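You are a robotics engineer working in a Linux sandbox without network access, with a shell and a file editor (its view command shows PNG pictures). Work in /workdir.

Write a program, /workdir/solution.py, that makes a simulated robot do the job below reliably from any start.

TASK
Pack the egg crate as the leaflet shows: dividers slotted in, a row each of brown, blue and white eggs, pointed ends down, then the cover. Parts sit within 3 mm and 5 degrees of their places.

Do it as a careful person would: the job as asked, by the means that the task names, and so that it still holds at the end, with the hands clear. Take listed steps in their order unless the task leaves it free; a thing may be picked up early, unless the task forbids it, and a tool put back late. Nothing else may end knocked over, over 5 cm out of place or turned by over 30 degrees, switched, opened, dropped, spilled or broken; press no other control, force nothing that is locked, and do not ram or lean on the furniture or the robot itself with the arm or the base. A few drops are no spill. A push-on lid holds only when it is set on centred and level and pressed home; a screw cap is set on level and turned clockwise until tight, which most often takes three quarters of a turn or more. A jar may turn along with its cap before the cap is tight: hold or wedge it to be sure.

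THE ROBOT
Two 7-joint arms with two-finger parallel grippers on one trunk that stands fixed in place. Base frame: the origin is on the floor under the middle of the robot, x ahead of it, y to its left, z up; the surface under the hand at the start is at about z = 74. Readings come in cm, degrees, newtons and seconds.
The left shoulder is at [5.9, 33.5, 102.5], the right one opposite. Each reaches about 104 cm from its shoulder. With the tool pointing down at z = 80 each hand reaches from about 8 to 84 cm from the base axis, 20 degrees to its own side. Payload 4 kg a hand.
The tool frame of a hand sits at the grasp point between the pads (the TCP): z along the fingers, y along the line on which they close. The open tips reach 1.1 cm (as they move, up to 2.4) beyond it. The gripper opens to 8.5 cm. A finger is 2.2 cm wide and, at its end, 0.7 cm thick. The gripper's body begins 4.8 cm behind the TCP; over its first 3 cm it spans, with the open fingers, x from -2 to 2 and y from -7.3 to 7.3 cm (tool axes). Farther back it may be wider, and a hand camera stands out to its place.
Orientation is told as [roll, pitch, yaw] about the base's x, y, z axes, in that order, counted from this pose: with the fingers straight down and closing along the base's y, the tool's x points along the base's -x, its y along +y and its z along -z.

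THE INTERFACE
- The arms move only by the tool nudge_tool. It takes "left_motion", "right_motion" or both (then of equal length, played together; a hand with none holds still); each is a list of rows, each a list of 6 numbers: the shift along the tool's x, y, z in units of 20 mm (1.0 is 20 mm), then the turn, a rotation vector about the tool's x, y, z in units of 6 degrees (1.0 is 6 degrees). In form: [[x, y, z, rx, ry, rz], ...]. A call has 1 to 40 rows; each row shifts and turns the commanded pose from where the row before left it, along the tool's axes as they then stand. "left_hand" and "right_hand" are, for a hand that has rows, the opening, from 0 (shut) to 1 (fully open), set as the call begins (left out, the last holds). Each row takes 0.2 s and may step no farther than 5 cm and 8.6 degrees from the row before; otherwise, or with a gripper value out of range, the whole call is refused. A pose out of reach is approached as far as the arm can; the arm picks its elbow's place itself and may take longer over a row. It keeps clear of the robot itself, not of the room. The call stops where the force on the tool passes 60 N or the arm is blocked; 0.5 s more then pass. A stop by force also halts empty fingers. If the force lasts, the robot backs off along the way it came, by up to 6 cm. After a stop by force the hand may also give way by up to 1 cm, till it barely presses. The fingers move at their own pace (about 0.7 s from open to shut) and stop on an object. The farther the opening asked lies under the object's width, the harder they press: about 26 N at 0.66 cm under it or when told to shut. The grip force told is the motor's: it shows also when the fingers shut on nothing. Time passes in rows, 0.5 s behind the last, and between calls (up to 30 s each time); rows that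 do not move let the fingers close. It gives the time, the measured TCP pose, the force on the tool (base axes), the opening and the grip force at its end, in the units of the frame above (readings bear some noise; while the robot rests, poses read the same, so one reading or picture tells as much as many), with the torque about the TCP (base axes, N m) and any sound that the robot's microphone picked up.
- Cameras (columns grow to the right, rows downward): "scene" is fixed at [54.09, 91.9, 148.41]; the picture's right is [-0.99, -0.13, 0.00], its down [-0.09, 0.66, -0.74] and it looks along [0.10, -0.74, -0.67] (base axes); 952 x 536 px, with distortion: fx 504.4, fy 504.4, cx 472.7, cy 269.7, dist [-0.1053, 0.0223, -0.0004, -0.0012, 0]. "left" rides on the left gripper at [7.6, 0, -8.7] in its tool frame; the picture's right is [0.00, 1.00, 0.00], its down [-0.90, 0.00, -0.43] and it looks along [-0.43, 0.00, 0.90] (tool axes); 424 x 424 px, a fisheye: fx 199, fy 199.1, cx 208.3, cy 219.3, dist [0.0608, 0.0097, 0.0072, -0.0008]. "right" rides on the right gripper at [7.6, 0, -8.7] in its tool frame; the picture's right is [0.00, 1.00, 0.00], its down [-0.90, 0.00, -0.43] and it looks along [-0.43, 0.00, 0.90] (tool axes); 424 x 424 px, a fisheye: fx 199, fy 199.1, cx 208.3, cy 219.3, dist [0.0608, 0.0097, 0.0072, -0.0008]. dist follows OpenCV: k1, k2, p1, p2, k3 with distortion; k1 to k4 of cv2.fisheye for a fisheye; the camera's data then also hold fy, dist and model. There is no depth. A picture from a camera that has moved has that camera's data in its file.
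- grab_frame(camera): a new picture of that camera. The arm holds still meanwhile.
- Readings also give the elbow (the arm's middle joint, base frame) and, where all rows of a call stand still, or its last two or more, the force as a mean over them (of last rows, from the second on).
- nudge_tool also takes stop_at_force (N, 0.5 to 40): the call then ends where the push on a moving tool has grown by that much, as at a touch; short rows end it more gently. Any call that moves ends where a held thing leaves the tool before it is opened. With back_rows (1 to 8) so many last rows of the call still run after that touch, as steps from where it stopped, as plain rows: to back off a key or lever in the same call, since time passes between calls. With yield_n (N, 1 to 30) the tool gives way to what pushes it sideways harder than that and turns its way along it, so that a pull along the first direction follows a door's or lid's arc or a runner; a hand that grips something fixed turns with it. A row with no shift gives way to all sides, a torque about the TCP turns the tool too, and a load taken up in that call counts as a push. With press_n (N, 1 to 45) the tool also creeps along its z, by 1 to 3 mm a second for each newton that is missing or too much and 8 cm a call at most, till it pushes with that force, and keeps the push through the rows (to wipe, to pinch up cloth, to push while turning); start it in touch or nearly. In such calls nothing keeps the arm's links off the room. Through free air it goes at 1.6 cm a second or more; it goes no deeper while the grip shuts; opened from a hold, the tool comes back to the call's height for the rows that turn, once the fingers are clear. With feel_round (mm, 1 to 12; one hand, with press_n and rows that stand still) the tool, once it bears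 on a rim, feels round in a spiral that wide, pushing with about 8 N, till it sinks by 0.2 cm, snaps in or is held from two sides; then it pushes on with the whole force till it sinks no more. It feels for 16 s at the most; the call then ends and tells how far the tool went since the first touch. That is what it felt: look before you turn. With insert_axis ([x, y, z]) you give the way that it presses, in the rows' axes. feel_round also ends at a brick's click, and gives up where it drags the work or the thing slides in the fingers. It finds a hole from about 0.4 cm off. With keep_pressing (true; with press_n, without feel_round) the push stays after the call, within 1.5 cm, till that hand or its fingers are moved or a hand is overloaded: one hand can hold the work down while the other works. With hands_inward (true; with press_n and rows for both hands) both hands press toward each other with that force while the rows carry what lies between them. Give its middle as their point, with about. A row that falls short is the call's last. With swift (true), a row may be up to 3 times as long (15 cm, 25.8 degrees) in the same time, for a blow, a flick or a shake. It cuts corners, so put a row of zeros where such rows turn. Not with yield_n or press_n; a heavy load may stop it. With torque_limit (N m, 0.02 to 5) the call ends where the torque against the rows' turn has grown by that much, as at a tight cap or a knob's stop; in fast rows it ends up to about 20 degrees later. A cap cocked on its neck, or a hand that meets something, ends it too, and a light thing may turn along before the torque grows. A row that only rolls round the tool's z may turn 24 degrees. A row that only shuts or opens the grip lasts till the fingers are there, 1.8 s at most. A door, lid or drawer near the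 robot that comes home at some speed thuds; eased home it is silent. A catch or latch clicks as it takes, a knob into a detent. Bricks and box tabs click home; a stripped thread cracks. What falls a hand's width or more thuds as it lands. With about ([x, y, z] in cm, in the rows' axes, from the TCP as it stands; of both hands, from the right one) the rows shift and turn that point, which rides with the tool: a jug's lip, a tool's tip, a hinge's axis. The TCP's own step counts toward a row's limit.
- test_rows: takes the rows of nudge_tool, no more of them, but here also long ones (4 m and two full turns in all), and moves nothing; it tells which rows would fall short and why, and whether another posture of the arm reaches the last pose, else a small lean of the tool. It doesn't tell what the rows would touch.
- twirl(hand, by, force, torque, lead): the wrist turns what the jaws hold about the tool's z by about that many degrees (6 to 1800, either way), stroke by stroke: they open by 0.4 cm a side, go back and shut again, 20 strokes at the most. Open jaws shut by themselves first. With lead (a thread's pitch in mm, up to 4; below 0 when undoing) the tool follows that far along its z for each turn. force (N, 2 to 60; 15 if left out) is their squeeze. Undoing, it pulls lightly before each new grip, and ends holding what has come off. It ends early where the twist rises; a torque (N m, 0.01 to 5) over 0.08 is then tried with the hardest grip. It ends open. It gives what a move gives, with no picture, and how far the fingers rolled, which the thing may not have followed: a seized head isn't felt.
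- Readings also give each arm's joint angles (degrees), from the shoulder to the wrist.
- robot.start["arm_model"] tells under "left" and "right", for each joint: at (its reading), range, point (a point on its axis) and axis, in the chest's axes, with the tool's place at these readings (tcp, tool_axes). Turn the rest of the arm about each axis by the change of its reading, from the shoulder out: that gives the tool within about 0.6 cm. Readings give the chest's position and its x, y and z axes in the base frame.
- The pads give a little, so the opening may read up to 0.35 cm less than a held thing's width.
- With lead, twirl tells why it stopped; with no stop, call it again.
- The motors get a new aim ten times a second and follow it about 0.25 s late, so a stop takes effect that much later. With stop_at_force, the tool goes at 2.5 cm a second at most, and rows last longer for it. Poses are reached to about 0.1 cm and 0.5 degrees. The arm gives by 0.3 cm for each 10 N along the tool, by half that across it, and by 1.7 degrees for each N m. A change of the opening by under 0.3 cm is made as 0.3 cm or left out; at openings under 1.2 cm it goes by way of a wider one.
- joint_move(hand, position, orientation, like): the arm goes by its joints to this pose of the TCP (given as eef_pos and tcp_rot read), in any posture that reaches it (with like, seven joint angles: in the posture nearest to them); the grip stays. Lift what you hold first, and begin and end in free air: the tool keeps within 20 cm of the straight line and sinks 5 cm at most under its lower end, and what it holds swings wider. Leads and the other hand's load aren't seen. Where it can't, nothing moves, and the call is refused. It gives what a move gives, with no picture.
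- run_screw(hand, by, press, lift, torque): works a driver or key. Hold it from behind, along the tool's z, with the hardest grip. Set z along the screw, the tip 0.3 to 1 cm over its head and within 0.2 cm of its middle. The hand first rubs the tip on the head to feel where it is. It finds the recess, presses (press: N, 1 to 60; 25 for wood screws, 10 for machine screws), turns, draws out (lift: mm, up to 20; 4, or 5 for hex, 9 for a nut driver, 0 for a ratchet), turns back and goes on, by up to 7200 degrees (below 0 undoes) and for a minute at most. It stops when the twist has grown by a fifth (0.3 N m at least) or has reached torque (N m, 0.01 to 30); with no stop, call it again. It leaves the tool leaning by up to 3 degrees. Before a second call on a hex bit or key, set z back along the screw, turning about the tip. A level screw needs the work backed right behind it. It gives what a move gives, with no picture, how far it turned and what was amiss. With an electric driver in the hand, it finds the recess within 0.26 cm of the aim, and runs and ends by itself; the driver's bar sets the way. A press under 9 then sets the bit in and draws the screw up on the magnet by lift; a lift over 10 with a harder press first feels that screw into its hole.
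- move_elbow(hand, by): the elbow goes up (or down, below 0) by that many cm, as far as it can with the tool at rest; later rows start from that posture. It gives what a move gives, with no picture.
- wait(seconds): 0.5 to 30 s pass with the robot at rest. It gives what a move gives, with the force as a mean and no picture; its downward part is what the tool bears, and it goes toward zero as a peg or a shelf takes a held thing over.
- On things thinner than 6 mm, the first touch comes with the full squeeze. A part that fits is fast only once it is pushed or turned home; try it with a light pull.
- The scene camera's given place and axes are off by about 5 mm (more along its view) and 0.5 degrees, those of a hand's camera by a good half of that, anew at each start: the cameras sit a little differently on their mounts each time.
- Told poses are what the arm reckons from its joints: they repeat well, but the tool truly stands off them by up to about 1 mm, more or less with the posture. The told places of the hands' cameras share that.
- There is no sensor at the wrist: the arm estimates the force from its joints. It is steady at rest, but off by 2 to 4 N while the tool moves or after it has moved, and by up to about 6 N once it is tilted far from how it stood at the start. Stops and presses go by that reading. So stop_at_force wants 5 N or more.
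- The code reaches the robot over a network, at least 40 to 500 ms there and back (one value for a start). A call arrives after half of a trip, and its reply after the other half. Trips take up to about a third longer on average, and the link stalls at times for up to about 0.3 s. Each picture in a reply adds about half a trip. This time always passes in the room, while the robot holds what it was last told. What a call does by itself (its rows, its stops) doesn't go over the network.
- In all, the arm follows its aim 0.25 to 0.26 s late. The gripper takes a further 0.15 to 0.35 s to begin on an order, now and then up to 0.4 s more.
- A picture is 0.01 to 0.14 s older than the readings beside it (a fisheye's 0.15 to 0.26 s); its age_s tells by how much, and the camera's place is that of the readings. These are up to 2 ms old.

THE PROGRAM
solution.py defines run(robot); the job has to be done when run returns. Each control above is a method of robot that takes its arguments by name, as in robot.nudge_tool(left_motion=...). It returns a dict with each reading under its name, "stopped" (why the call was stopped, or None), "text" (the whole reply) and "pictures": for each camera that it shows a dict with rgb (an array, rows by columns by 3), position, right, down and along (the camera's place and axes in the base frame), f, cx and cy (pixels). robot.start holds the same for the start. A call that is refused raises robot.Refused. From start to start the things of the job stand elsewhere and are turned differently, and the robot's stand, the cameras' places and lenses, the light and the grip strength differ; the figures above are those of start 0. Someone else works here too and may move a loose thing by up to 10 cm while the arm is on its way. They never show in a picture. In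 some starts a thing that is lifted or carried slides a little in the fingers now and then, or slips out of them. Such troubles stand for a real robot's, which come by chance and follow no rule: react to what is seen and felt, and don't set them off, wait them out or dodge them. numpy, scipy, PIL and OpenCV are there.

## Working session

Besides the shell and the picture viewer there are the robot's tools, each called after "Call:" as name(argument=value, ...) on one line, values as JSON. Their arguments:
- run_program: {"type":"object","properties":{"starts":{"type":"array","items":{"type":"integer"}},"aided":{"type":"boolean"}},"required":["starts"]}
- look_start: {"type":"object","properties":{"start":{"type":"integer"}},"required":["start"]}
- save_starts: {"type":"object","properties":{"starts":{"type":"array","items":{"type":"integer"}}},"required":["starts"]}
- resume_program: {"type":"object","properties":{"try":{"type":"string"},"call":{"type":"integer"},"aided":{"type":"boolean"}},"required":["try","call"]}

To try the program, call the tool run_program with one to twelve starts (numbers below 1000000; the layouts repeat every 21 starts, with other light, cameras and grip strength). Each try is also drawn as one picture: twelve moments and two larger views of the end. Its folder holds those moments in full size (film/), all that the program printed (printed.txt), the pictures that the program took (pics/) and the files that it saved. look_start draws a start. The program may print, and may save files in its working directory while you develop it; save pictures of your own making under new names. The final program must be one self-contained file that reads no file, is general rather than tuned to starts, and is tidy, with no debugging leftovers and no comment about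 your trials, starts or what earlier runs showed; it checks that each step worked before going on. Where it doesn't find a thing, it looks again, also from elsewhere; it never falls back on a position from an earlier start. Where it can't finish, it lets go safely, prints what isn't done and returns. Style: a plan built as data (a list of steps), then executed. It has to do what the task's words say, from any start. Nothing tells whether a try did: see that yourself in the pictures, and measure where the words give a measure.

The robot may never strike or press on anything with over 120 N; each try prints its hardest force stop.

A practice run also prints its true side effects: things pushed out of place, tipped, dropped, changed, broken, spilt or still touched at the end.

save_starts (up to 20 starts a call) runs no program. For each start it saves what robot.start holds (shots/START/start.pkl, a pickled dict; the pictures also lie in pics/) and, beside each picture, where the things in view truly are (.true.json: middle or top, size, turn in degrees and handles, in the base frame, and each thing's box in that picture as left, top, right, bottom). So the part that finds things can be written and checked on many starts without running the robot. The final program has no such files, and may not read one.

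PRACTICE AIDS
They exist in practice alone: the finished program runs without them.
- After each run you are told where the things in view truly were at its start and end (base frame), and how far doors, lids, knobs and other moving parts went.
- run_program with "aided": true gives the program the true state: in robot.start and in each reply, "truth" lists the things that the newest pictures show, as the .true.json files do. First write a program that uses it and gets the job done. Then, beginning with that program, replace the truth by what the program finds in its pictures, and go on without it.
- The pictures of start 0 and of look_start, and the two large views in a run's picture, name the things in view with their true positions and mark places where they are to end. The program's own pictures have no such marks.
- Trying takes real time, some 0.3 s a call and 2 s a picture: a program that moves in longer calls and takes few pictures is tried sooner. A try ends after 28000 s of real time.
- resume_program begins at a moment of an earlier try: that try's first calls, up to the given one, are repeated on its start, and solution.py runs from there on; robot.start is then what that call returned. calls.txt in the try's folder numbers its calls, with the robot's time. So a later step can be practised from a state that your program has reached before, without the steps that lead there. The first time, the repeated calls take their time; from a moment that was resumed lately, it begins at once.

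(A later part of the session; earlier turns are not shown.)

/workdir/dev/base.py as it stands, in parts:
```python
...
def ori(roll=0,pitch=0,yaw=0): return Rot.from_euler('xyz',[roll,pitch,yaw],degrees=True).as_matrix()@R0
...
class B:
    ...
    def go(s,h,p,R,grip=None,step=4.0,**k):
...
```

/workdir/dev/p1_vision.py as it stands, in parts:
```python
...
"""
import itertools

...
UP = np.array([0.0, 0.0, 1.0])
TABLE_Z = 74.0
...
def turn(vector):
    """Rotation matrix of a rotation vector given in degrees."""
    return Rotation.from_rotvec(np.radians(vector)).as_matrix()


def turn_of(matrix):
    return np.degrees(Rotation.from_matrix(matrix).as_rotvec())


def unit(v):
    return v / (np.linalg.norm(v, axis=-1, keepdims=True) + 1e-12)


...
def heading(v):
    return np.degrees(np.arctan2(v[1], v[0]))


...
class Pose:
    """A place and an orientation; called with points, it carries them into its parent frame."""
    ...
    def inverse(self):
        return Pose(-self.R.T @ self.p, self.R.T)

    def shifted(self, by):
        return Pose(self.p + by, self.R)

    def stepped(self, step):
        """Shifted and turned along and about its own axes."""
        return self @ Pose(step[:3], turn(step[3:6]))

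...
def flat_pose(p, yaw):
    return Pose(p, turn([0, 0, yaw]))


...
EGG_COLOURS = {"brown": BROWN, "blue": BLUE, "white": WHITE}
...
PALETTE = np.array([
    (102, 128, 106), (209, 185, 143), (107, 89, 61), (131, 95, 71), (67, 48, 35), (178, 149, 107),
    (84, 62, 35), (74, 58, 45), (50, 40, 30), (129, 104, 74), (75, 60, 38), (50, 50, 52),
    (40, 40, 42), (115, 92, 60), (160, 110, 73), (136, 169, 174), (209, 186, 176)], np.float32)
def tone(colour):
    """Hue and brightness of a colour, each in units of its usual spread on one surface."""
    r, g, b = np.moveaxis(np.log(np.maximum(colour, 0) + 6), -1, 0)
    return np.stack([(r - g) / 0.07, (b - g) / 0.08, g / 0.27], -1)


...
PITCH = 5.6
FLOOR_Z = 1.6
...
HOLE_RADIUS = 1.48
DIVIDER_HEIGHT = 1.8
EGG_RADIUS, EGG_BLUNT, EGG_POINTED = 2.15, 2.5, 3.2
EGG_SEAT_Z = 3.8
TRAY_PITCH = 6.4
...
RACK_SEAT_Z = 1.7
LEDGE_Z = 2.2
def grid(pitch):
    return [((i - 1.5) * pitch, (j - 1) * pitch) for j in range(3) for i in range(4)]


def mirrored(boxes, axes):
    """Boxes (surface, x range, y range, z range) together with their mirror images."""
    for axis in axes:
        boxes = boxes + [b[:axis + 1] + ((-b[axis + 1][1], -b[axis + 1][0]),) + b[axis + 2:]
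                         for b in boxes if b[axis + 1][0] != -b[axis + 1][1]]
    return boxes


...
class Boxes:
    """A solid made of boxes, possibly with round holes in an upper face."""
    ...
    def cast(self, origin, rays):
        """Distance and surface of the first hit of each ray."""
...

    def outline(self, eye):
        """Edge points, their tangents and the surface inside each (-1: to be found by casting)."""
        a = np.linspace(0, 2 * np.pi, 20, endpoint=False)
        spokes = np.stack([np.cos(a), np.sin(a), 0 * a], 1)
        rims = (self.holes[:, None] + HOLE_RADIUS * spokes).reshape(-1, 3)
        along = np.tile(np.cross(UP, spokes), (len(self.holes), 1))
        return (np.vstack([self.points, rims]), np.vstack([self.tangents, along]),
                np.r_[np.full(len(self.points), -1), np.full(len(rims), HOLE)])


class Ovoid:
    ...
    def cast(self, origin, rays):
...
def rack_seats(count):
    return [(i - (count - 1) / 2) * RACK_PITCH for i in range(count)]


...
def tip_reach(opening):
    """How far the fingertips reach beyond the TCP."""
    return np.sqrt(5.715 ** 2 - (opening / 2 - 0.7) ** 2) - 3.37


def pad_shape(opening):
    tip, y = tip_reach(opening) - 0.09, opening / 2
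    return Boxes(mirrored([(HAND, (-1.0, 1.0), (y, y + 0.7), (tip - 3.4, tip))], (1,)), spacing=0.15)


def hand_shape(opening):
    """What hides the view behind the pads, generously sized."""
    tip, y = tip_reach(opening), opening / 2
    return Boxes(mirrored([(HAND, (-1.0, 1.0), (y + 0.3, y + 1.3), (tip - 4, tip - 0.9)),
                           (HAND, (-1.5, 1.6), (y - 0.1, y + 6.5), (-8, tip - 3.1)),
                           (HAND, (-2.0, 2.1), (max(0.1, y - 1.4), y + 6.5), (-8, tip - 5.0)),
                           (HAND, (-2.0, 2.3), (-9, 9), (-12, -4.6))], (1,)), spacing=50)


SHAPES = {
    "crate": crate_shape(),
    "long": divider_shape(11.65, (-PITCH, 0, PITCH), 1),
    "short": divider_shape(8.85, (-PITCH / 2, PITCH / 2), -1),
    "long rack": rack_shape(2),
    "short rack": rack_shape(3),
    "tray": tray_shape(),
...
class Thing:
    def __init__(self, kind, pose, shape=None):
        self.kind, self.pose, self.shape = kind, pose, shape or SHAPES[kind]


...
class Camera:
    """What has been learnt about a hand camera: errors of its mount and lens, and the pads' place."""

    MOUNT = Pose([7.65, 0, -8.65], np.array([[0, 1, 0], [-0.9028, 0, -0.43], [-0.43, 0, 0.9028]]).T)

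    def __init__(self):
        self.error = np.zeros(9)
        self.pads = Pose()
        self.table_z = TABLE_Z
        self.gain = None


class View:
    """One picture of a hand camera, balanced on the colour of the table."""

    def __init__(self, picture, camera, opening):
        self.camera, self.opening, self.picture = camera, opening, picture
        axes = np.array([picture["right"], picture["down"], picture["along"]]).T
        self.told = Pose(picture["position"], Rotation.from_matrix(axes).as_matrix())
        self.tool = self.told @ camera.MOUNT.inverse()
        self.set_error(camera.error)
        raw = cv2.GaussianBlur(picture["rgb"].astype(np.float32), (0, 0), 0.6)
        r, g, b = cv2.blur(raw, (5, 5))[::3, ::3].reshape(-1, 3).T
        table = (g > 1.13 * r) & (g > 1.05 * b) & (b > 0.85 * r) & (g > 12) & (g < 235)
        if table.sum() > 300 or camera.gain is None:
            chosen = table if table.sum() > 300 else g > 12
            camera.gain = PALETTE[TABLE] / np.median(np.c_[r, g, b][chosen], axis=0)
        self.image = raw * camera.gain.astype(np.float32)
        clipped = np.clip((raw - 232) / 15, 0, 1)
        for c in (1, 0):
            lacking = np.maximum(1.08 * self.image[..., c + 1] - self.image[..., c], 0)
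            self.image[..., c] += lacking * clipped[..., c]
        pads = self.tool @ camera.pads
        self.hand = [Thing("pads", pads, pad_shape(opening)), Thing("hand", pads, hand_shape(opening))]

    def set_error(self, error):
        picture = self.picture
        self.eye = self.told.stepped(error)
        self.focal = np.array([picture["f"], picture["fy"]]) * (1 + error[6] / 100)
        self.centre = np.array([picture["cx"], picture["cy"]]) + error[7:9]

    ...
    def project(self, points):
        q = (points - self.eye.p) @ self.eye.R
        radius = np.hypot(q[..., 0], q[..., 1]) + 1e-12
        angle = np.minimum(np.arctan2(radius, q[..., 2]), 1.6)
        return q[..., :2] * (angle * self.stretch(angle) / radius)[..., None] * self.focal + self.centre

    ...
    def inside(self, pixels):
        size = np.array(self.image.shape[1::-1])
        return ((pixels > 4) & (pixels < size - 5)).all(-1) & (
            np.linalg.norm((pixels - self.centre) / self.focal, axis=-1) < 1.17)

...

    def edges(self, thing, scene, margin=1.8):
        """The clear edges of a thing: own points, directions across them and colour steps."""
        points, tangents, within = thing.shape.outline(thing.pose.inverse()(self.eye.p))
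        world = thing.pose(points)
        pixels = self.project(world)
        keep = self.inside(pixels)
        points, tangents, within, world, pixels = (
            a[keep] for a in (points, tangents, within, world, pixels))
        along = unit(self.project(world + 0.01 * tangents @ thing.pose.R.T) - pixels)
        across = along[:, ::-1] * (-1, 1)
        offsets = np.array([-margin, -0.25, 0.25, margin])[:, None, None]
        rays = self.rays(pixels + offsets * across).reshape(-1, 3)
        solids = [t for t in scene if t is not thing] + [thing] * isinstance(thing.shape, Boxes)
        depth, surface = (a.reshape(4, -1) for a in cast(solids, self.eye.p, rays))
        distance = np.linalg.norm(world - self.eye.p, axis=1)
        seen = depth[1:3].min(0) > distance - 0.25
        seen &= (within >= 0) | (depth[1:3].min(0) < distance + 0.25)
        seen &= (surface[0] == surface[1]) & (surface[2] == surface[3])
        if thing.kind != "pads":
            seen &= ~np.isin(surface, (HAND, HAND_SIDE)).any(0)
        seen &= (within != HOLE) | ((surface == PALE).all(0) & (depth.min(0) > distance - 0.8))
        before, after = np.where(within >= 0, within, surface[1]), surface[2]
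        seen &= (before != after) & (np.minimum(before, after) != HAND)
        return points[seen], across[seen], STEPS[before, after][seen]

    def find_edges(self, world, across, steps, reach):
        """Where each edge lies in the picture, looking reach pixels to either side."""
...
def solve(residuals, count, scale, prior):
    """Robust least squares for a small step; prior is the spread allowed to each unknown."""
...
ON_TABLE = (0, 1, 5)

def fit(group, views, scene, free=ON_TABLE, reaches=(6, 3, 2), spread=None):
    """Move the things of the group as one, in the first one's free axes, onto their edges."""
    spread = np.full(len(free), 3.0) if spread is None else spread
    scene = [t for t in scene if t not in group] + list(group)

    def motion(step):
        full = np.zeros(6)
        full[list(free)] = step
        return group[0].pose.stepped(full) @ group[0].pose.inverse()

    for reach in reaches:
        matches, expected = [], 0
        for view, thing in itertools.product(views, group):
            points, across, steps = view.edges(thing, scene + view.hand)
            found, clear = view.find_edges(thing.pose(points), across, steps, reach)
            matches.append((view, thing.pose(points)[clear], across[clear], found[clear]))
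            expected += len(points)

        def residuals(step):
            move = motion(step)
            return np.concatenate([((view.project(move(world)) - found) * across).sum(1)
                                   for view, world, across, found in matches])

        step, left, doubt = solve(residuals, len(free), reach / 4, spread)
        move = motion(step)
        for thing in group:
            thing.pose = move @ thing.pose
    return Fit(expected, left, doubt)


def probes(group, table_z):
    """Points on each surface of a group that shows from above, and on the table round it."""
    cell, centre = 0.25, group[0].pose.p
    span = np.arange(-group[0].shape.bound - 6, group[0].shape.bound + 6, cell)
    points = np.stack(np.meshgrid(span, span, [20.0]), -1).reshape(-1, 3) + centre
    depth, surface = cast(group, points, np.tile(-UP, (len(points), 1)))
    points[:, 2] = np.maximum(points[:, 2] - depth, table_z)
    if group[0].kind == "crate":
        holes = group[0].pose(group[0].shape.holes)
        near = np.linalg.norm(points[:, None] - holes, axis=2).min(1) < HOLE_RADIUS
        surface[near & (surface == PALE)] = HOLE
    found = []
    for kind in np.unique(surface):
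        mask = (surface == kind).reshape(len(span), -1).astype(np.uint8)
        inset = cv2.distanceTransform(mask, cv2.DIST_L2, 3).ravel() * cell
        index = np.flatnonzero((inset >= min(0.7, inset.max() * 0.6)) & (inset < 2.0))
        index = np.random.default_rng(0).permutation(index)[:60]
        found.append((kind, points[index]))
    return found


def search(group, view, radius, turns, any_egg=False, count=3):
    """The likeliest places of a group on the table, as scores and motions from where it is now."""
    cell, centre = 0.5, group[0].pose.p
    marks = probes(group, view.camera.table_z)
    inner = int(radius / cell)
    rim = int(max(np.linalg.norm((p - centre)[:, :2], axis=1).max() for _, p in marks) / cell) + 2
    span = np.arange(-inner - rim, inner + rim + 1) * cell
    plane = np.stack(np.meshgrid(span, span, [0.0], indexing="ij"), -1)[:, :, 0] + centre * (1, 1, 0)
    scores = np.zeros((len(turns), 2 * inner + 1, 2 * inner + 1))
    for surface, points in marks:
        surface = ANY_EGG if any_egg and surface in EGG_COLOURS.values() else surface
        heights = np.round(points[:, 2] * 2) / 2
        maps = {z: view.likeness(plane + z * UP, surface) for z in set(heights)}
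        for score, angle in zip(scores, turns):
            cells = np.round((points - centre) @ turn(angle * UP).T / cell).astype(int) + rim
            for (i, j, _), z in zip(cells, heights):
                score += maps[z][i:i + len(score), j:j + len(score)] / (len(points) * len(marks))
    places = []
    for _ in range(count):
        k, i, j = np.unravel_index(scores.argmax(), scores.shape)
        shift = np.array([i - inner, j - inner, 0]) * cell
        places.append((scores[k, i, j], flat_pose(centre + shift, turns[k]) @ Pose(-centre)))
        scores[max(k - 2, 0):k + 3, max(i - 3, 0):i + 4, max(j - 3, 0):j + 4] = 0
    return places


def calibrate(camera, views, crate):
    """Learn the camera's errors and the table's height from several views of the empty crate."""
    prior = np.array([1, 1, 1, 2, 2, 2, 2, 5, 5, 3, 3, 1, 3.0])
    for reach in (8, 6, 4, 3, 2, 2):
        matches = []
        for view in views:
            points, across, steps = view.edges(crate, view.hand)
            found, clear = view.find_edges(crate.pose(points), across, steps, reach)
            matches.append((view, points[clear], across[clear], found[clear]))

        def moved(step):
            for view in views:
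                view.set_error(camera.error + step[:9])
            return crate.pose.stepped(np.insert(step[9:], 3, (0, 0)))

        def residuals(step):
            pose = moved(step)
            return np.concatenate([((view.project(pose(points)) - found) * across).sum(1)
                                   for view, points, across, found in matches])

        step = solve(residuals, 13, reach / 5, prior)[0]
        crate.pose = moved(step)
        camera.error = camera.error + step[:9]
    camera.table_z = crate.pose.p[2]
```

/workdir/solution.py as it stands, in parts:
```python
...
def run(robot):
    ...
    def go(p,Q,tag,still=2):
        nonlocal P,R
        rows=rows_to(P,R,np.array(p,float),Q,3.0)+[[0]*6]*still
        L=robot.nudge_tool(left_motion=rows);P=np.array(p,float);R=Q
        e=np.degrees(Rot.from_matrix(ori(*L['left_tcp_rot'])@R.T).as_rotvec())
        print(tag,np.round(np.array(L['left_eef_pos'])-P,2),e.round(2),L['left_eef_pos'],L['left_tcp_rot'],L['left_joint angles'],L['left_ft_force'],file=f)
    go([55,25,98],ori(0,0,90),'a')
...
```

```bash
cd /workdir && python3 - <<'E'
s=open('dev/p1_vision.py').read()
# distances for collision checks
s=s.replace('''    def outline(self, eye):
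        """Edge points, their''','''    def distance(self, points):
        beyond = np.maximum(self.low - points[:, None], points[:, None] - self.high)
        return (np.linalg.norm(np.maximum(beyond, 0), axis=2) + np.minimum(beyond.max(2), 0)).min(1)

    def outline(self, eye):
        """Edge points, their''')
s=s.replace('''    def outline(self, eye):
        sight = unit(-eye)''','''    def distance(self, points):
        radii = np.where(points[:, 2:] > 0, self.radii(1), self.radii(-1))
        return (np.linalg.norm(points / radii, axis=1) - 1) * EGG_RADIUS

    def outline(self, eye):
        sight = unit(-eye)''')
a=s.index('def hand_shape');b=s.index('SHAPES = {')
s=s[:a]+'''def hand_shape(opening, spacing=50.0):
    """Fingers, palm and camera."""
    tip, y = tip_reach(opening), opening / 2
    return Boxes(mirrored([(HAND, (-1.1, 1.1), (y, y + 0.7), (tip - 3.7, tip)),
                           (HAND, (-1.0, 1.0), (y + 0.3, y + 1.25), (tip - 4, tip - 0.9)),
                           (HAND, (-1.5, 1.6), (y - 0.1, y + 3.5), (-8, tip - 3.1)),
                           (HAND, (-2.0, 2.1), (max(0.1, y - 1.4), 7.3), (-8, tip - 5.0)),
                           (HAND, (-2.0, 2.3), (-7.3, 7.3), (-12, -4.6)),
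                           (HAND, (-6.0, -2.0), (-2.5, 2.5), (-13, -8)),
                           (HAND, (5.5, 10.0), (-2.5, 2.5), (-14, -9.9))], (1,)), spacing=spacing)


'''+s[b:]
s=s.replace('''    def __init__(self, kind, pose, shape=None):
        self.kind, self.pose, self.shape = kind, pose, shape or SHAPES[kind]
''','''    """A part or a holder; on is the thing or the arm that carries it, or None on the table."""

    def __init__(self, kind, pose, on=None, shape=None):
        self.kind, self.pose, self.on, self.shape = kind, pose, on, shape or SHAPES[kind]
''')
s=s.replace('''    MOUNT = Pose([7.65, 0, -8.65], np.array([[0, 1, 0], [-0.9028, 0, -0.43], [-0.43, 0, 0.9028]]).T)

''','')
s=s.replace('''    def __init__(self, picture, camera, opening):
        self.camera, self.opening, self.picture = camera, opening, picture
''','''    def __init__(self, picture, camera, tool, opening):
        self.picture, self.camera, self.tool = picture, camera, tool
''')
s=s.replace('''        self.tool = self.told @ camera.MOUNT.inverse()
''','')
s=s.replace('''        pads = self.tool @ camera.pads
        self.hand = [Thing("pads", pads, pad_shape(opening)), Thing("hand", pads, hand_shape(opening))]
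''','''        self.pads = Thing("pads", tool @ camera.pads, shape=pad_shape(opening))
        self.hand = Thing("hand", tool @ camera.pads, shape=hand_shape(opening))
''')
s=s.replace('''        solids = [t for t in scene if t is not thing] + [thing] * isinstance(thing.shape, Boxes)
''','''        solids = [t for t in scene if t is not thing] + [thing] * isinstance(thing.shape, Boxes)
        solids += [self.hand] * (thing is not self.pads)
''')
s=s.replace('''        if thing.kind != "pads":
''','''        if thing is not self.pads:
''')
s=s.replace("view.edges(thing, scene + view.hand)","view.edges(thing, scene)")
s=s.replace('''    def edges(self, thing''','''    def patch(self, group, scene):
        """The tones of the picture where a group of things should be in sight."""
        pixels = np.stack(np.meshgrid(*(np.arange(0.0, n, 4) for n in self.image.shape[1::-1])), -1)
        pixels = pixels[self.inside(pixels)]
        rays = self.rays(pixels)
        depth = cast(group, self.eye.p, rays)[0]
        hit = np.flatnonzero(depth < np.inf)
        others = [t for t in scene if t not in group] + [self.hand]
        column, row = pixels[hit[depth[hit] < cast(others, self.eye.p, rays[hit])[0]]].astype(int).T
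        return tone(self.image[row, column])

    def bare_share(self, group, scene):
        """The share of a group's area in the picture that shows the bare table instead."""
        apart = self.patch(group, scene)[:, :2] - tone(PALETTE[TABLE])[:2]
        return ((apart[:, 0] < 2.0) & (apart[:, 1] < 1.4)).mean() if len(apart) else 1.0

    def egg_colour(self, egg, scene):
        """The colour of an egg, or None if none is seen at its place."""
        tones = self.patch([egg], scene)
        if len(tones) < 6:
            return None
        apart = {name: np.linalg.norm((np.median(tones, axis=0) - tone(PALETTE[surface])) * (1, 1, 0.7))
                 for name, surface in EGG_COLOURS.items()}
        name = min(apart, key=apart.get)
        return name if apart[name] < 2.3 else None

    def edges(self, thing''')
a=s.index('def probes');
s=s[:a]+'''def probes(group, view):
    """Points in sight on each upper surface of a group, and on the table round it."""
    cell, centre = 0.25, group[0].pose.p
    span = np.arange(-group[0].shape.bound - 4, group[0].shape.bound + 4, cell)
    points = np.stack(np.meshgrid(span, span, [20.0]), -1).reshape(-1, 3) + centre
    depth, surface = cast(group, points, np.tile(-UP, (len(points), 1)))
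    points[:, 2] = np.maximum(points[:, 2] - depth, view.camera.table_z)
    if group[0].kind == "crate":
        holes = group[0].pose(group[0].shape.holes)
        near = np.linalg.norm(points[:, None] - holes, axis=2).min(1) < HOLE_RADIUS
        surface[near & (surface == PALE)] = HOLE
    found = []
    for kind in np.unique(surface):
        mask = (surface == kind).reshape(len(span), -1).astype(np.uint8)
        inset = cv2.distanceTransform(mask, cv2.DIST_L2, 3).ravel() * cell
        index = np.flatnonzero((inset >= min(0.7, inset.max() * 0.6)) & (inset < 2.0))
        chosen = points[np.random.default_rng(0).permutation(index)[:150]]
        sight = chosen - view.eye.p
        clear = cast(group, view.eye.p, unit(sight))[0] > np.linalg.norm(sight, axis=1) - 0.3
        if clear.sum() > 5:
            found.append((kind, chosen[clear][:80]))
    return found


'''+s[s.index('def search'):s.index('def calibrate')].replace('probes(group, view.camera.table_z)','probes(group, view)')+'''def calibrate(camera, views, crate):
    """Learn the camera's errors and the table's height from the holes of the empty crate."""
    prior = np.array([1, 1, 1, 2, 2, 2, 1, 4, 4, 3, 3, 1, 3, 0.2])
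    holes = crate.shape.holes
    for reach in (8, 6, 4, 3, 2, 2):
        matches = []
        for view in views:
            points, across, steps = view.edges(crate, [])
            spokes = points[:, None] - holes
            spokes = spokes[np.arange(len(points)), np.linalg.norm(spokes, axis=2).argmin(1)]
            found, clear = view.find_edges(crate.pose(points), across, steps, reach)
            clear &= abs(np.linalg.norm(spokes, axis=1) - HOLE_RADIUS) < 1e-6
            matches.append((view, points[clear], spokes[clear], across[clear], found[clear]))

        def moved(step):
            for view in views:
                view.set_error(camera.error + step[:9])
            return crate.pose.stepped(np.insert(step[9:13], 3, (0, 0)))

        def residuals(step):
            pose = moved(step)
            return np.concatenate([
                ((view.project(pose(points + step[13] * spokes)) - found) * across).sum(1)
                for view, points, spokes, across, found in matches])

        step = solve(residuals, len(prior), reach / 5, prior)[0]
        crate.pose = moved(step)
        camera.error = camera.error + step[:9]
    camera.table_z = crate.pose.p[2]
    offsets = []
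    for view in views:
        if fit([view.pads], [view], [], (0, 1, 2), (8, 4, 2, 2), 0.3).good(0.5):
            offsets.append((view.tool.inverse() @ view.pads.pose).p)
    if offsets:
        camera.pads = Pose(np.clip(np.median(offsets, axis=0), -0.15, 0.15))
'''
s=s.replace('''def fit(group, views, scene, free=ON_TABLE, reaches=(6, 3, 2), spread=None):
    """Move the things of the group as one, in the first one's free axes, onto their edges."""
    spread = np.full(len(free), 3.0) if spread is None else spread
''','''def fit(group, views, scene, free=ON_TABLE, reaches=(6, 3, 2), spread=3.0, pivot=(0, 0, 0)):
    """Move the things of the group as one, in the first one's free axes, onto their edges."""
    spread = np.broadcast_to(spread, len(free))
''')
s=s.replace('''        return group[0].pose.stepped(full) @ group[0].pose.inverse()
''','''        frame = group[0].pose @ Pose(pivot)
        return frame.stepped(full) @ frame.inverse()
''')
open('dev/p1_vision.py','w').write(s)
E
cat > dev/p2_arm.py <<'E'


# --------------------------------------------------------------------- arms

FULL_OPENING = 8.5
ARM_LENGTH = 73.3
WRIST_TO_TCP = 31.0
STILL = [[0.0] * 6]


class Mishap(Exception):
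    """Something went otherwise than planned; the step is taken up again from what can be seen."""


def leaning(azimuth, tilt):
    """Tool axes with the fingers leaning from straight down toward an azimuth, camera on top."""
    return turn([0, 0, azimuth]) @ turn([0, -tilt, 0]) @ np.diag([1.0, -1.0, -1.0])


def rows_between(start, goal, step):
    """Rows of nudge_tool that lead straight from one pose to another."""
    spin = turn_of(start.R.T @ goal.R)
    count = int(max(np.linalg.norm(goal.p - start.p) / step, np.linalg.norm(spin) / 7.5)) + 1
    shift = (goal.p - start.p) / count
    return [[*(shift @ start.R @ turn(spin * i / count) / 2).tolist(), *(spin / count / 6).tolist()]
            for i in range(count)]


class Arm:
    """One arm with its hand camera. aim is the pose last ordered and pose the one measured."""

    def __init__(self, robot, side):
        self.robot, self.side, self.camera = robot, side, Camera()
        start = robot.start
        self.shoulder = np.add(start["chest position"],
                               np.dot(start["arm_model"][side]["point"][1], start["chest axes"]))
        self.read(start)
        self.aim = self.pose
        self.held = self.held_pose = None

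    def read(self, reply):
        angles = Rotation.from_euler("xyz", reply[self.side + "_tcp_rot"], degrees=True)
        self.pose = Pose(reply[self.side + "_eef_pos"], angles.as_matrix() @ np.diag([-1.0, 1, -1]))
        self.opening = reply[self.side + "_opening"]
        self.squeeze = reply[self.side + "_gripper_force"]
        self.force = np.array(reply[self.side + "_ft_force"])

    def spare_reach(self, pose):
        return ARM_LENGTH - np.linalg.norm(pose([0, 0, -WRIST_TO_TCP]) - self.shoulder)

    def is_at(self, goal, shift, angle):
        return (abs(goal.p - self.pose.p).max() <= shift
                and abs(turn_of(goal.R @ self.pose.R.T)).max() <= angle)

    def play(self, rows, opening=None, **options):
        """Run rows and tell whether they were stopped."""
        if opening is not None:
            options[self.side + "_hand"] = float(np.clip(opening / FULL_OPENING, 0, 1))
        for first in range(0, len(rows), 40):
            reply = self.robot.nudge_tool(**{self.side + "_motion": rows[first:first + 40]}, **options)
            self.read(reply)
            if reply["stopped"]:
                self.aim = self.pose
                return True
        return False

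    def move(self, *goals, step=3.5, opening=None, **options):
        """Go through poses, come to rest and tell whether something stopped the way."""
        rows = []
        for goal in goals:
            rows += rows_between(self.aim, goal, step)
            self.aim = goal
        return self.play(rows + 2 * STILL, opening, **options)

    def steer(self, *goals, exact=False, **options):
        """Go through free air, and correct the last pose by what is measured."""
        tolerance = (0.075, 0.32) if exact else (0.25, 0.8)
        for _ in range(3):
            if self.move(*goals, **options):
                raise Mishap("the %s arm was stopped on its way" % self.side)
            goals = goals[-1:]
            if self.is_at(goals[0], *tolerance):
                return
            self.aim = self.pose
        if not self.is_at(goals[0], 0.25, 0.8):
            raise Mishap("the %s arm does not get there" % self.side)

    def set_opening(self, opening):
        self.play(5 * STILL, opening)

    def look(self):
        picture = self.robot.grab_frame(camera=self.side)["pictures"][self.side]
        if self.held:
            self.held.pose = self.pose @ self.held_pose
        return View(picture, self.camera, self.pose, self.opening)
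E
cat > dev/p3_job.py <<'E'


# --------------------------------------------------------------------- plan

Step = namedtuple("Step", "name kind seat")
DIVIDER_SEAT_Z = FLOOR_Z + DIVIDER_HEIGHT / 2

# Seats are given in the crate's frame: x runs to the robot's right and y away from it.
PLAN = [
    Step("far long divider", "long", flat_pose([0, PITCH / 2, DIVIDER_SEAT_Z], 0)),
    Step("near long divider", "long", flat_pose([0, -PITCH / 2, DIVIDER_SEAT_Z], 0)),
    Step("middle short divider", "short", flat_pose([0, 0, DIVIDER_SEAT_Z], 90)),
    Step("right short divider", "short", flat_pose([PITCH, 0, DIVIDER_SEAT_Z], 90)),
    Step("left short divider", "short", flat_pose([-PITCH, 0, DIVIDER_SEAT_Z], 90)),
    *(Step("%s egg %d" % (colour, column + 1), colour,
           Pose([(column - 1.5) * PITCH, row * PITCH, EGG_SEAT_Z]))
      for colour, row, columns in (("brown", 1, (1, 0, 2, 3)),
                                   ("blue", 0, (2, 3, 1, 0)),
                                   ("white", -1, (1, 0, 2, 3))) for column in columns),
    Step("cover", "cover", Pose([0, 0, LEDGE_Z])),
]

# width: between the pads; wide, loose: openings to take it and to let it go; squeeze: how far the
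# jaws are driven under its width; tilts: leans of the hand, best first; turns: about its own
# axis, which leave it the same; entry: how far over its seat it starts to go in.
Handling = namedtuple("Handling", "width wide loose squeeze tilts turns entry")
HANDLING = {
    "long": Handling(0.4, 2.0, 1.5, 0.4, (15, 25, 5, 35), (0, 180), 2.3),
    "short": Handling(0.4, 2.0, 1.5, 0.4, (12, 20, 30, 40), (0, 180), 2.3),
    "cover": Handling(1.7, 3.6, 3.2, 1.7, (10, 20, 0, 30), (0, 180), 4.8),
    **dict.fromkeys(EGG_COLOURS, Handling(4.3, 5.5, 4.85, 0.35, (35, 40, 28, 45), range(0, 360, 15), 1.4)),
}
LIFT = 7.0
EGG_PIVOT = (0, 0, -1.23)

HOME = {"left": Pose([48, 42, 98], leaning(0, 25)), "right": Pose([48, -32, 98], leaning(0, 25))}
OVERVIEW = {"left": Pose([49, 30, 98], leaning(0, 25)), "right": Pose([49, -14, 98], leaning(0, 25))}

# Where each hand starts to search for what.
SEARCHES = {"left": (("crate", (68, 16)), ("cover", (68, 44)), ("long rack", (54, 32))),
            "right": (("tray", (68, -16)), ("short rack", (54, -6)))}

# Poses of the hand, from the middle of the crate, in which its camera is calibrated.
CALIBRATION = {
    "left": (((-4, 0, 11), 75, 12), ((-3, 0, 11), 40, 28), ((-3, 0, 18), 0, 25), ((-3, 0, 9), 0, 38),
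             ((-1, 0, 12), -50, 25), ((-3, 2, 12), -95, 15)),
    "right": (((-6, -5, 11), 0, 32), ((-5, -3, 18), 35, 35), ((-8, -8, 11), 35, 15),
              ((-3, -2, 10), 35, 42), ((-5, -4, 11), 75, 32)),
}


def grip_pose(kind, tilt):
    """Where the pads hold a part, in its frame, with the hand leaning along its x."""
    axes, tip = leaning(0, tilt), tip_reach(HANDLING[kind].width)
    if kind in EGG_COLOURS:
        return Pose(-axes @ [-0.45, 0, tip - 0.65], axes)
    lowest = 5.5 if kind == "cover" else 0.3 - DIVIDER_HEIGHT / 2
    return Pose((lowest + 1.1 * np.sin(np.radians(tilt))) * UP - tip * axes[:, 2], axes)


def holder_with_parts(kind, pose):
    holder = Thing(kind, pose)
    if kind == "tray":
        seats = [("white", [x, y, EGG_SEAT_Z]) for x, y in grid(TRAY_PITCH)]
    else:
        count = sum(kind == step.kind + " rack" for step in PLAN)
        seats = [(kind.split()[0], [0, y, RACK_SEAT_Z]) for y in rack_seats(count)]
    return [holder] + [Thing(part, pose @ Pose(seat), holder) for part, seat in seats]


def distance(a, b):
    return np.linalg.norm(a.p - b.p)


# ---------------------------------------------------------------------- job

class Job:
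    """What is known about the table, and the skills that carry out the plan."""

    def __init__(self, robot):
        self.arms = {side: Arm(robot, side) for side in ("left", "right")}
        self.things = []
        self.crate = None
        self.seated = {}
        self.active = None

    # Seeing

    def group(self, thing):
        """A thing that stands on the table, with all that it carries."""
        base = thing.on or thing
        return [base] + [t for t in self.things if t.on is base]

    def agreement(self, group, view, reaches):
        """Fit a group to a picture and tell how well it agrees, from 0 to 1."""
        result = fit(group, [view], self.things, reaches=reaches)
        bare = view.bare_share(group, self.things)
        note("   agree", group[0].kind, group[0].pose, "%.2f/%d bare %.2f" % (result.share, result.expected, bare))  # DEBUG
        return (result.share - 2 * bare) * (result.expected >= 40)

    def track(self, thing, view, radius=12):
        """Bring a thing's group up to date by a picture, searching round if it has been moved."""
        group = self.group(thing)
        level = Pose((view.camera.table_z - group[0].pose.p[2]) * UP * (group[0].kind in HOLDERS))
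        before = [level @ t.pose for t in group]

        def trial(motion):
            for t, pose in zip(group, before):
                t.pose = motion @ pose
            return self.agreement(group, view, (6, 3, 2)), [t.pose for t in group]

        trials = [trial(Pose())]
        if trials[0][0] < 0.55:
            for t, pose in zip(group, before):
                t.pose = pose
            places = search(group, view, radius, np.arange(-48, 49, 4), count=4)
            trials += [trial(motion) for _, motion in places]
        score, poses = max(trials, key=lambda t: t[0])
        for t, pose in zip(group, poses if score >= 0.4 else before):
            t.pose = pose
        return score >= 0.4

    def vantage(self, arm, point, height=24.0):
        """A pose from which the camera looks down on a point, or as near to it as the arm reaches."""
        toward = heading(point - arm.shoulder)
        for back, tilt in itertools.product(range(3, 40, 3), (25, 35)):
            place = point * (1, 1, 0) + turn(toward * UP) @ [-back, 0, TABLE_Z + height]
            pose = Pose(place, leaning(toward, tilt))
            if arm.spare_reach(pose) > 2:
                break
        return pose

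    def relocate(self, arm, thing):
        """Look for a thing from higher up and from several sides."""
        for shift in ((0, 0, 0), (-8, 0, 0), (0, 10, 0), (0, -10, 0)):
            arm.steer(self.vantage(arm, self.group(thing)[0].pose.p + shift))
            if self.track(thing, arm.look(), radius=18):
                return
        raise Mishap("the %s is not to be seen" % self.group(thing)[0].kind)

    def discover(self, arm, view, kind, around):
        """Find a holder with its parts for the first time."""
        for attempt in range(4):
            group = holder_with_parts(kind, flat_pose([*around, TABLE_Z], -90))
            before, trials = [t.pose for t in group], []
            for _, motion in search(group, view, 22, np.arange(-60, 61, 4), any_egg=True, count=5):
                for t, pose in zip(group, before):
                    t.pose = motion @ pose
                if kind == "tray":
                    self.sort_eggs(group, view)
                trials.append((self.agreement(group, view, (6, 3, 2)), [t.pose for t in group]))
            score, poses = max(trials, key=lambda t: t[0])
            for t, pose in zip(group, poses):
                t.pose = pose
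            if score >= 0.35 and (kind != "tray" or self.sort_eggs(group, view)):
                self.things += group
                return group[0]
            shift = turn(120 * attempt * UP) @ [-8, 0, 0]
            arm.steer(self.vantage(arm, np.array([*around, TABLE_Z]) + shift))
            view = arm.look()
        raise Mishap("the %s is not to be found" % kind)

    def sort_eggs(self, group, view):
        """Give each egg of the tray its colour and tell whether they make up the three rows."""
        colours = [view.egg_colour(egg, group) for egg in group[1:]]
        for egg, colour in zip(group[1:], colours):
            egg.kind, egg.shape = colour or "white", SHAPES[colour or "white"]
        return all(colours.count(colour) == 4 for colour in EGG_COLOURS)

    def tune_camera(self, arm):
        """Calibrate a hand camera on the crate; once more if the crate did not stay put meanwhile."""
        crate = self.crate
        for _ in range(3):
            views = []
            for offset, azimuth, tilt in CALIBRATION[arm.side]:
                pose = Pose(crate.pose.p + offset, leaning(azimuth, tilt))
                while arm.spare_reach(pose) < 1:
                    pose = pose.shifted(unit(arm.shoulder - pose.p) * (1, 1, 0))
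                arm.steer(pose)
                views.append(arm.look())
                if not self.track(crate, views[-1]):
                    self.relocate(arm, crate)
            arm.camera.error = np.zeros(9)
            for view in views:
                view.set_error(arm.camera.error)
            calibrate(arm.camera, views, crate)
            twins = [Thing("crate", crate.pose) for _ in views]
            fits = [fit([twin], [view], []) for twin, view in zip(twins, views)]
            note("calibrated", arm.side, arm.camera.error, arm.camera.pads.p, crate.pose, [(round(f.share, 2), round(distance(t.pose, crate.pose), 2)) for f, t in zip(fits, twins)])  # DEBUG
            if all(f.good(0.55) and distance(t.pose, crate.pose) < 0.12 for f, t in zip(fits, twins)):
                return
            arm.camera = Camera()
        raise Mishap("the %s camera could not be calibrated" % arm.side)

    def survey(self):
        """Turn both hands to face the table, find everything and calibrate the cameras."""
        for side, arm in self.arms.items():
            wrist = arm.robot.start[side + "_joint angles"][6]
            quarter = 90 if (side == "left") == (wrist > 0) else -90
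            arm.steer(Pose(HOME[side].p, turn(quarter * UP) @ arm.pose.R), HOME[side])
        for side, searches in SEARCHES.items():
            arm = self.take_turn(self.arms[side])
            arm.steer(OVERVIEW[side])
            view = arm.look()
            for kind, around in searches:
                thing = self.discover(arm, view, kind, around)
                self.crate = self.crate or thing
        for side in ("right", "left"):
            self.tune_camera(self.take_turn(self.arms[side]))

    # Choosing

    def clearance(self, pads, opening, part):
        """The least gap between the hand and anything but the part."""
        points = pads(hand_points(opening))
        gaps = [points[:, 2].min() - TABLE_Z]
        for thing in self.things:
            near = points[np.linalg.norm(points - thing.pose.p, axis=1) < thing.shape.bound + 1]
            if thing is not part and len(near):
                gaps.append(thing.shape.distance(thing.pose.inverse()(near)).min())
        return min(gaps)

    def stance(self, arm, part, pose, grip, opening):
        """The best way to have the hand on a part at a pose: its cost and the part's own turn."""
        best = (np.inf, None)
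        for angle in HANDLING[part.kind].turns:
            spin = flat_pose([0, 0, 0], angle)
            pads = pose @ spin @ grip
            azimuth = heading(pads.R[:, 0])
            spare = min(arm.spare_reach(pads), arm.spare_reach(pads.shifted(LIFT * UP)))
            if abs(azimuth) > 125 or spare < 0.3:
                continue
            cost = abs(azimuth - heading(pads.p - arm.shoulder)) / 100 + max(2 - spare, 0)
            cost += 3 * (part.kind == "cover" and angle != 0)
            if cost < best[0]:
                gap = self.clearance(pads, opening, part)
                cost += 8 * max(0.4 - gap, 0) if gap > -0.05 else np.inf
                best = min(best, (cost, spin), key=lambda b: b[0])
        return best

    def choose_part(self, step):
        """Eggs go to their cells in the order in which they stand, from left to right."""
        parts = [t for t in self.things if t.kind == step.kind and t not in self.seated.values()]
        if not parts:
            raise Mishap("no part is left for it")
        parts.sort(key=lambda t: -t.pose.p[1])
        empty = sorted(s.seat.p[0] for s in PLAN if s.kind == step.kind and s.name not in self.seated)
        return parts[min(empty.index(step.seat.p[0]), len(parts) - 1)]

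    def choose_grip(self, part, target):
        """The arm and the grip that serve best both where a part is and where it is to go."""
        how, best = HANDLING[part.kind], (np.inf, None, None)
        for (rank, tilt), arm in itertools.product(enumerate(how.tilts), self.arms.values()):
            cost = 0.7 * rank + 0.3 * (arm is not self.active)
            if cost < best[0]:
                grip = grip_pose(part.kind, tilt)
                taking, spin = self.stance(arm, part, part.pose, grip, how.wide)
                cost += taking + self.stance(arm, part, target, grip, how.loose)[0]
                if cost < best[0]:
                    best = (cost, arm, spin @ grip)
                    note("   option", arm.side, tilt, "%.2f" % cost)  # DEBUG
        if best[1] is None:
            raise Mishap("it is out of reach")
        return best[1:]

    # Handling

    def take_turn(self, arm):
        """Send the other arm home before this one works."""
        if self.active not in (None, arm):
            self.withdraw(self.active)
        self.active = arm
        return arm

    def withdraw(self, arm):
        rise = max(TABLE_Z + 12 - arm.aim.p[2], 0)
        arm.steer(arm.aim.shifted(rise * UP), HOME[arm.side], step=4.5)

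    def measure(self, part, view):
        """Refine the pose of a part that rests in a holder."""
        if part.kind in EGG_COLOURS:
            result = fit([part], [view], self.things, (3, 4), (5, 3, 2), 10.0, EGG_PIVOT)
            good = result.good(0.6, 15) and view.egg_colour(part, self.things) == part.kind
        else:
            result = fit([part], [view], self.things, reaches=(4, 2, 2), spread=(0.3, 0.3, 1.0))
            good = result.good(0.35, 15)
        note("   measure", part.kind, part.pose, "%.2f/%d" % (result.share, result.expected), good)  # DEBUG
        return good

    def check_hold(self, arm):
        """Notice by the jaws that the part has left the hand."""
        width = HANDLING[arm.held.kind].width
        note("   hold", arm.opening, arm.squeeze, arm.force)  # DEBUG
        if not (max(width - 0.33, 0.12) < arm.opening < width + 0.4 and arm.squeeze > 4):
            arm.held.on, arm.held = None, None
            raise Mishap("it is not in the hand")

    def measure_held(self, arm, view):
        """See how the part really sits between the pads."""
        part = arm.held
        if part.kind in EGG_COLOURS:
            result = fit([part], [view], self.things, (0, 1, 2), (12, 6, 3, 2), 1.0)
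        else:
            result = fit([part], [view], self.things, (0, 1, 2, 4, 5), (6, 3, 2), (0.5, 0.1, 0.1, 1.0, 0.5))
        seen = view.tool.inverse() @ part.pose
        change = arm.held_pose.inverse() @ seen
        note("   in hand", change.p, turn_of(change.R), "%.2f/%d" % (result.share, result.expected), result.doubt)  # DEBUG
        if result.good(0.4, 15):
            arm.held_pose = seen

    def pick(self, arm, part, grip):
        how = HANDLING[part.kind]
        grip = grip @ arm.camera.pads.inverse()
        expected = part.pose
        arm.steer((expected @ grip).shifted(LIFT * UP), opening=how.wide)
        view = arm.look()
        if not self.track(part, view):
            self.relocate(arm, part)
            raise Mishap("it was not where it had been")
        if distance(expected, part.pose) > 1.2:
            raise Mishap("it has been moved")
        if not self.measure(part, view):
            raise Mishap("it is not in its holder")
        goal = part.pose @ grip
        arm.steer(goal.shifted(2.6 * UP), exact=True)
        if arm.move(goal, step=0.5, stop_at_force=8):
            arm.move(goal.shifted(LIFT * UP))
            raise Mishap("the fingers met something")
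        arm.set_opening(how.width - how.squeeze)
        part.on, arm.held, arm.held_pose = arm, part, arm.pose.inverse() @ part.pose
        self.check_hold(arm)
        arm.move(goal.shifted(1.5 * UP), step=0.6) or arm.move(goal.shifted(LIFT * UP), step=2.0)
        self.check_hold(arm)

    def put(self, arm, holder, seat):
        """Carry the held part over a seat, look, and lower it in."""
        part = arm.held
        how = HANDLING[part.kind]
        for _ in range(4):
            grip = arm.held_pose.inverse() @ arm.camera.pads
            spin = self.stance(arm, part, holder.pose @ seat, grip, how.loose)[1]
            if spin is None:
                raise Mishap("its seat is out of reach")
            hover = (holder.pose @ seat @ spin @ arm.held_pose.inverse()).shifted(LIFT * UP)
            arm.move(hover, step=3.0)
            self.check_hold(arm)
            view = arm.look()
            self.measure_held(arm, view)
            if not self.track(holder, view):
                self.relocate(arm, holder)
                continue
            goal = holder.pose @ seat @ spin @ arm.held_pose.inverse()
            if distance(goal.shifted(LIFT * UP), hover) > 1.2:
                continue
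            arm.steer(goal.shifted(LIFT * UP), goal.shifted(how.entry * UP), exact=True, step=1.5)
            note("   entry", goal.p + how.entry * UP - arm.pose.p, turn_of(goal.R @ arm.pose.R.T))  # DEBUG
            arm.move(goal.shifted(-0.05 * UP), step=0.4, stop_at_force=8)
            note("   down", arm.pose.p - goal.p, arm.force)  # DEBUG
            if arm.pose.p[2] - goal.p[2] < 0.3:
                arm.set_opening(how.loose)
                part.on, part.pose, arm.held = holder, holder.pose @ seat, None
                arm.steer(arm.aim.shifted(LIFT * UP), step=1.5)
                return
            arm.move(goal.shifted(LIFT * UP), step=1.5)
        raise Mishap("it does not go into its seat")

    def perform(self, step):
        for _ in range(5):
            try:
                part = self.choose_part(step)
                arm, grip = self.choose_grip(part, self.crate.pose @ step.seat)
                self.pick(self.take_turn(arm), part, grip)
                self.put(arm, self.crate, step.seat)
                self.seated[step.name] = part
                view = arm.look()
                self.track(self.crate, view)
                self.measure(part, view)
                note("   placed", (self.crate.pose @ step.seat).inverse() @ part.pose)  # DEBUG
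                return
            except Mishap as mishap:
                print("%s: %s" % (step.name, mishap))
                if "hand" in str(mishap) or "seat" in str(mishap):
                    arm.look()
                    arm.move(self.vantage(arm, arm.pose.p))
                    arm.look()
                    raise


HOLDERS = ("crate", "cover", "tray", "long rack", "short rack")


@functools.lru_cache
def hand_points(opening):
    return hand_shape(opening, spacing=0.3).points


def run(robot):
    job = Job(robot)
    try:
        job.survey()
        for step in PLAN:
            note("STEP", step.name)  # DEBUG
            job.perform(step)
        job.withdraw(job.active)
    except Mishap as mishap:
        print("Not done:", mishap)
E
cat > dev/debug.py <<'E'


# DEBUG harness
import pickle, time, traceback, sys
np.set_printoptions(suppress=True, linewidth=220, precision=2)
Pose.__repr__ = lambda s: "<%.2f %.2f %.2f y%.1f t%.1f>" % (*s.p, s.yaw, s.tilt)
_LOG = []
_OUT = [None]
def note(*a):
    print(*a, file=_OUT[0] or sys.stdout, flush=True)
class _Recorder:
    def __init__(s, robot):
        s._r = robot; s.start = robot.start; s.Refused = robot.Refused; s.calls = []; s.n = 0
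    def __getattr__(s, name):
        f = getattr(s._r, name)
        def call(**k):
            r = f(**k); s.calls.append((name, k, r))
            if r.get("stopped"): note("   !! call %d t=%s stopped: %s" % (len(s.calls), r.get("t"), r["stopped"]))
            extra = [l for l in r.get("text", "").split("\n") if l and not l.startswith(("t:", "left_", "right_", "chest", "truth")) and name != "grab_frame"]
            if extra and not r.get("stopped"): note("   .. call %d" % len(s.calls), " | ".join(extra)[:300])
            if name == "grab_frame": note("  [picture %d %s call %d]" % (s.n, k["camera"], len(s.calls))); s.n += 1
            return r
        return call
_run = run
def run(robot):
    import builtins
    replay = getattr(robot, "is_replay", False) is True
    if not replay: _OUT[0] = open("notes.txt", "w")
    rec = _Recorder(robot)
    g = globals()
    g["print"] = lambda *a, **k: (builtins.print(*a, **k), None if "file" in k or replay else builtins.print("PRINT", *a, file=_OUT[0], flush=True))
    try:
        _run(rec)
    except Exception:
        note(traceback.format_exc()); raise
    finally:
        if not replay:
            for c in rec.calls:
                for p in c[2].get("pictures", {}).values():
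                    p["rgb"] = cv2.imencode(".png", p["rgb"])[1]
            pickle.dump((rec.start, rec.calls), open("calls.pkl", "wb"))
E
cat > dev/build.py <<'E'
import sys,re
s=''.join(open('/workdir/dev/'+f).read() for f in('p1_vision.py','p2_arm.py','p3_job.py'))
if 'final' in sys.argv:
    s=''.join(l for l in s.splitlines(True) if '# DEBUG' not in l)
else: s+=open('/workdir/dev/debug.py').read()
open('/workdir/solution.py','w').write(s)
compile(s,'solution.py','exec');print(len(s.splitlines()),'lines')
E
sed -i 's/^import itertools$/import functools\nimport itertools\nfrom collections import namedtuple/' dev/p1_vision.py
python3 dev/build.py
cat > dev/t4.py <<'E'
import sys,time,pickle;sys.path.insert(0,'/workdir')
from solution import *
from base import ori
for st in (0,11,14,16):
    L=pickle.load(open('/workdir/runs/005_start%d/log.pkl'%st,'rb'))
    class R: start=pickle.load(open('/workdir/shots/%d/start.pkl'%st,'rb'))
    J=Job(R)
    def V(d): h=d['cam'];return View(d['pictures'][h],J.arms[h].camera,Pose(d['prev'][h+'_eef_pos'],ori(*d['prev'][h+'_tcp_rot'])),d['prev'][h+'_opening'])
    import solution; n=solution.note; solution.note=lambda *a:None
    for d in L[:2]:
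        for k,a in SEARCHES[d['cam']]:
            t=J.discover(None,V(d),k,a);J.crate=J.crate or t;print(k,t.pose,round(J.agreement(J.group(t),V(d),(2,)),2),end='; ')
    print();print([t.kind for t in J.things if t.kind in EGG_COLOURS], J.arms['left'].shoulder)
    if st!=16:
      for h in J.arms:
        vs=[V(d) for d in L if d['tag']=='crate' and d['cam']==h];calibrate(J.arms[h].camera,vs,J.crate);print(h,J.arms[h].camera.error,J.arms[h].camera.pads.p,J.crate.pose)
    t0=time.time()
    for s in PLAN:
        p=J.choose_part(s);arm,g=J.choose_grip(p,J.crate.pose@s.seat);how=HANDLING[p.kind];a=p.pose@g;c1=J.clearance(a,how.wide,p)
        c,sp=J.stance(arm,p,J.crate.pose@s.seat,g,how.loose);b=J.crate.pose@s.seat@sp@g
        if st in(0,):print(s.name,arm.side,'tilt %.0f az %.0f -> %.0f gaps %.2f %.2f spare %.1f %.1f'%(180-a.tilt,a.yaw,b.yaw,c1,J.clearance(b,how.loose,p),arm.spare_reach(a),arm.spare_reach(b)))
        p.pose=J.crate.pose@s.seat;p.on=J.crate;J.seated[s.name]=p;J.active=arm
    print(time.time()-t0)
E
cd dev && python3 t4.py
```

```text
1163 lines
crate <70.38 15.46 74.00 y-101.5 t0.0> 0.67; cover <71.12 46.22 74.00 y-93.2 t0.0> 0.6; long rack <50.17 29.62 74.00 y-67.1 t0.0> 0.67; tray <71.63 -20.03 74.00 y-97.9 t0.0> 0.88; short rack <52.79 -10.01 74.00 y-91.0 t0.0> 0.55; 
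['white', 'brown', 'blue', 'brown', 'blue', 'white', 'brown', 'white', 'brown', 'blue', 'white', 'blue'] [  5.97  33.53 102.49]
left [ 0.29 -0.15 -0.45  0.47 -0.44  0.03  0.32 -1.97 -1.52] [-0.01  0.06 -0.03] <70.79 14.89 73.93 y-101.4 t0.0>
right [ 0.15 -0.15 -0.21  0.69 -0.09 -0.14 -0.26 -0.05 -2.76] [-0.04  0.03  0.06] <70.87 14.93 73.94 y-101.5 t0.0>
far long divider left tilt 15 az -67 -> -101 gaps 0.39 0.28 spare 30.3 2.9
near long divider left tilt 15 az -67 -> -101 gaps 0.39 0.28 spare 33.5 8.5
middle short divider left tilt 12 az -91 -> -11 gaps 0.39 0.28 spare 13.5 12.4
right short divider left tilt 12 az -91 -> -11 gaps 0.39 0.28 spare 10.8 11.6
left short divider left tilt 12 az -91 -> -11 gaps 0.39 0.28 spare 16.2 12.6
brown egg 2 right tilt 35 az 52 -> 34 gaps 0.63 0.06 spare 24.5 4.6
brown egg 1 left tilt 35 az -38 -> -56 gaps 0.63 0.06 spare 5.4 11.2
brown egg 3 right tilt 35 az 37 -> 34 gaps 0.37 0.06 spare 22.5 8.6
brown egg 4 right tilt 35 az 22 -> 34 gaps 0.63 0.06 spare 32.1 12.4
blue egg 3 right tilt 35 az 7 -> 34 gaps 1.45 0.06 spare 31.5 12.5
blue egg 4 right tilt 35 az 22 -> 34 gaps 0.63 0.06 spare 19.3 16.5
blue egg 2 left tilt 35 az -38 -> -56 gaps 0.63 0.06 spare 2.8 17.9
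blue egg 1 left tilt 35 az -38 -> -56 gaps 0.63 0.06 spare 11.3 16.6
white egg 2 left tilt 35 az -38 -> -56 gaps 1.45 0.06 spare 8.4 23.4
white egg 1 left tilt 35 az -38 -> -56 gaps 1.45 0.08 spare 17.1 21.9
white egg 3 right tilt 35 az 7 -> 34 gaps 1.45 0.06 spare 19.3 16.2
white egg 4 right tilt 35 az 7 -> 34 gaps 1.45 0.08 spare 26.9 20.4
cover left tilt 10 az -93 -> -101 gaps 5.60 4.39 spare 4.5 4.9
4.1516969203948975
crate <73.00 12.61 74.00 y-86.6 t0.0> 0.73; cover <72.49 44.76 74.00 y-104.6 t0.0> 0.7; long rack <50.13 35.24 74.00 y-92.6 t0.0> 0.57; tray <71.88 -18.74 74.00 y-95.4 t0.0> 0.88; short rack <52.07 -0.87 74.00 y-108.7 t0.0> 0.54; 
['white', 'brown', 'blue', 'brown', 'blue', 'white', 'brown', 'white', 'brown', 'blue', 'white', 'blue'] [  6.01  33.54 102.48]
left [-0.29  0.24 -0.04  0.21 -0.54  0.   -0.18 -3.   -0.73] [-0.08  0.01 -0.06] <73.01 12.73 74.02 y-86.5 t0.0>
right [ 0.13  0.42 -0.25  0.12 -0.03  0.16 -0.25 -1.2  -1.02] [-0.09  0.01  0.07] <73.06 12.65 73.96 y-86.4 t0.0>
3.4322562217712402
crate <68.23 15.70 74.00 y-85.7 t0.0> 0.95; cover <70.30 45.63 74.00 y-97.8 t0.0> 0.68; long rack <49.66 37.31 74.00 y-70.5 t0.0> 0.57; tray <68.70 -16.01 74.00 y-88.2 t0.0> 0.95; short rack <50.14 -12.04 74.00 y-79.8 t0.0> 0.57; 
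['white', 'brown', 'blue', 'brown', 'blue', 'white', 'brown', 'white', 'brown', 'blue', 'white', 'blue'] [  5.87  33.53 102.48]
left [-0.   -0.15 -0.33  0.14 -0.59  0.1   0.08 -1.97 -1.32] [-0.07  0.   -0.1 ] <68.36 15.61 74.06 y-85.8 t0.0>
right [-0.01 -0.   -0.07  0.13 -0.02 -0.06 -0.17 -0.47 -1.04] [-0.12  0.03  0.03] <68.45 15.60 73.90 y-85.7 t0.0>
4.218790531158447
crate <69.69 16.26 74.00 y-88.3 t0.0> 0.95; cover <68.45 46.40 74.00 y-86.3 t0.0> 0.88; long rack <47.20 33.18 74.00 y-90.0 t0.0> 0.95; tray <71.06 -16.64 74.00 y-104.3 t0.0> 0.91; short rack <49.53 -2.15 74.00 y-95.8 t0.0> 0.81; 
['white', 'brown', 'blue', 'brown', 'blue', 'white', 'brown', 'white', 'brown', 'blue', 'white', 'blue'] [  6.    33.54 102.47]
4.165127277374268
```

```bash
cd /workdir && python3 - <<'E'
s=open('dev/p3_job.py').read()
s=s.replace('''            raise Mishap("it is not in its holder")
''','''            raise Mishap("it is not in its holder")
        if part.pose.tilt < 4:
            part.pose = flat_pose(part.pose.p, part.pose.yaw)
''')
open('dev/p3_job.py','w').write(s)
E
python3 dev/build.py
```

```text
1165 lines
```

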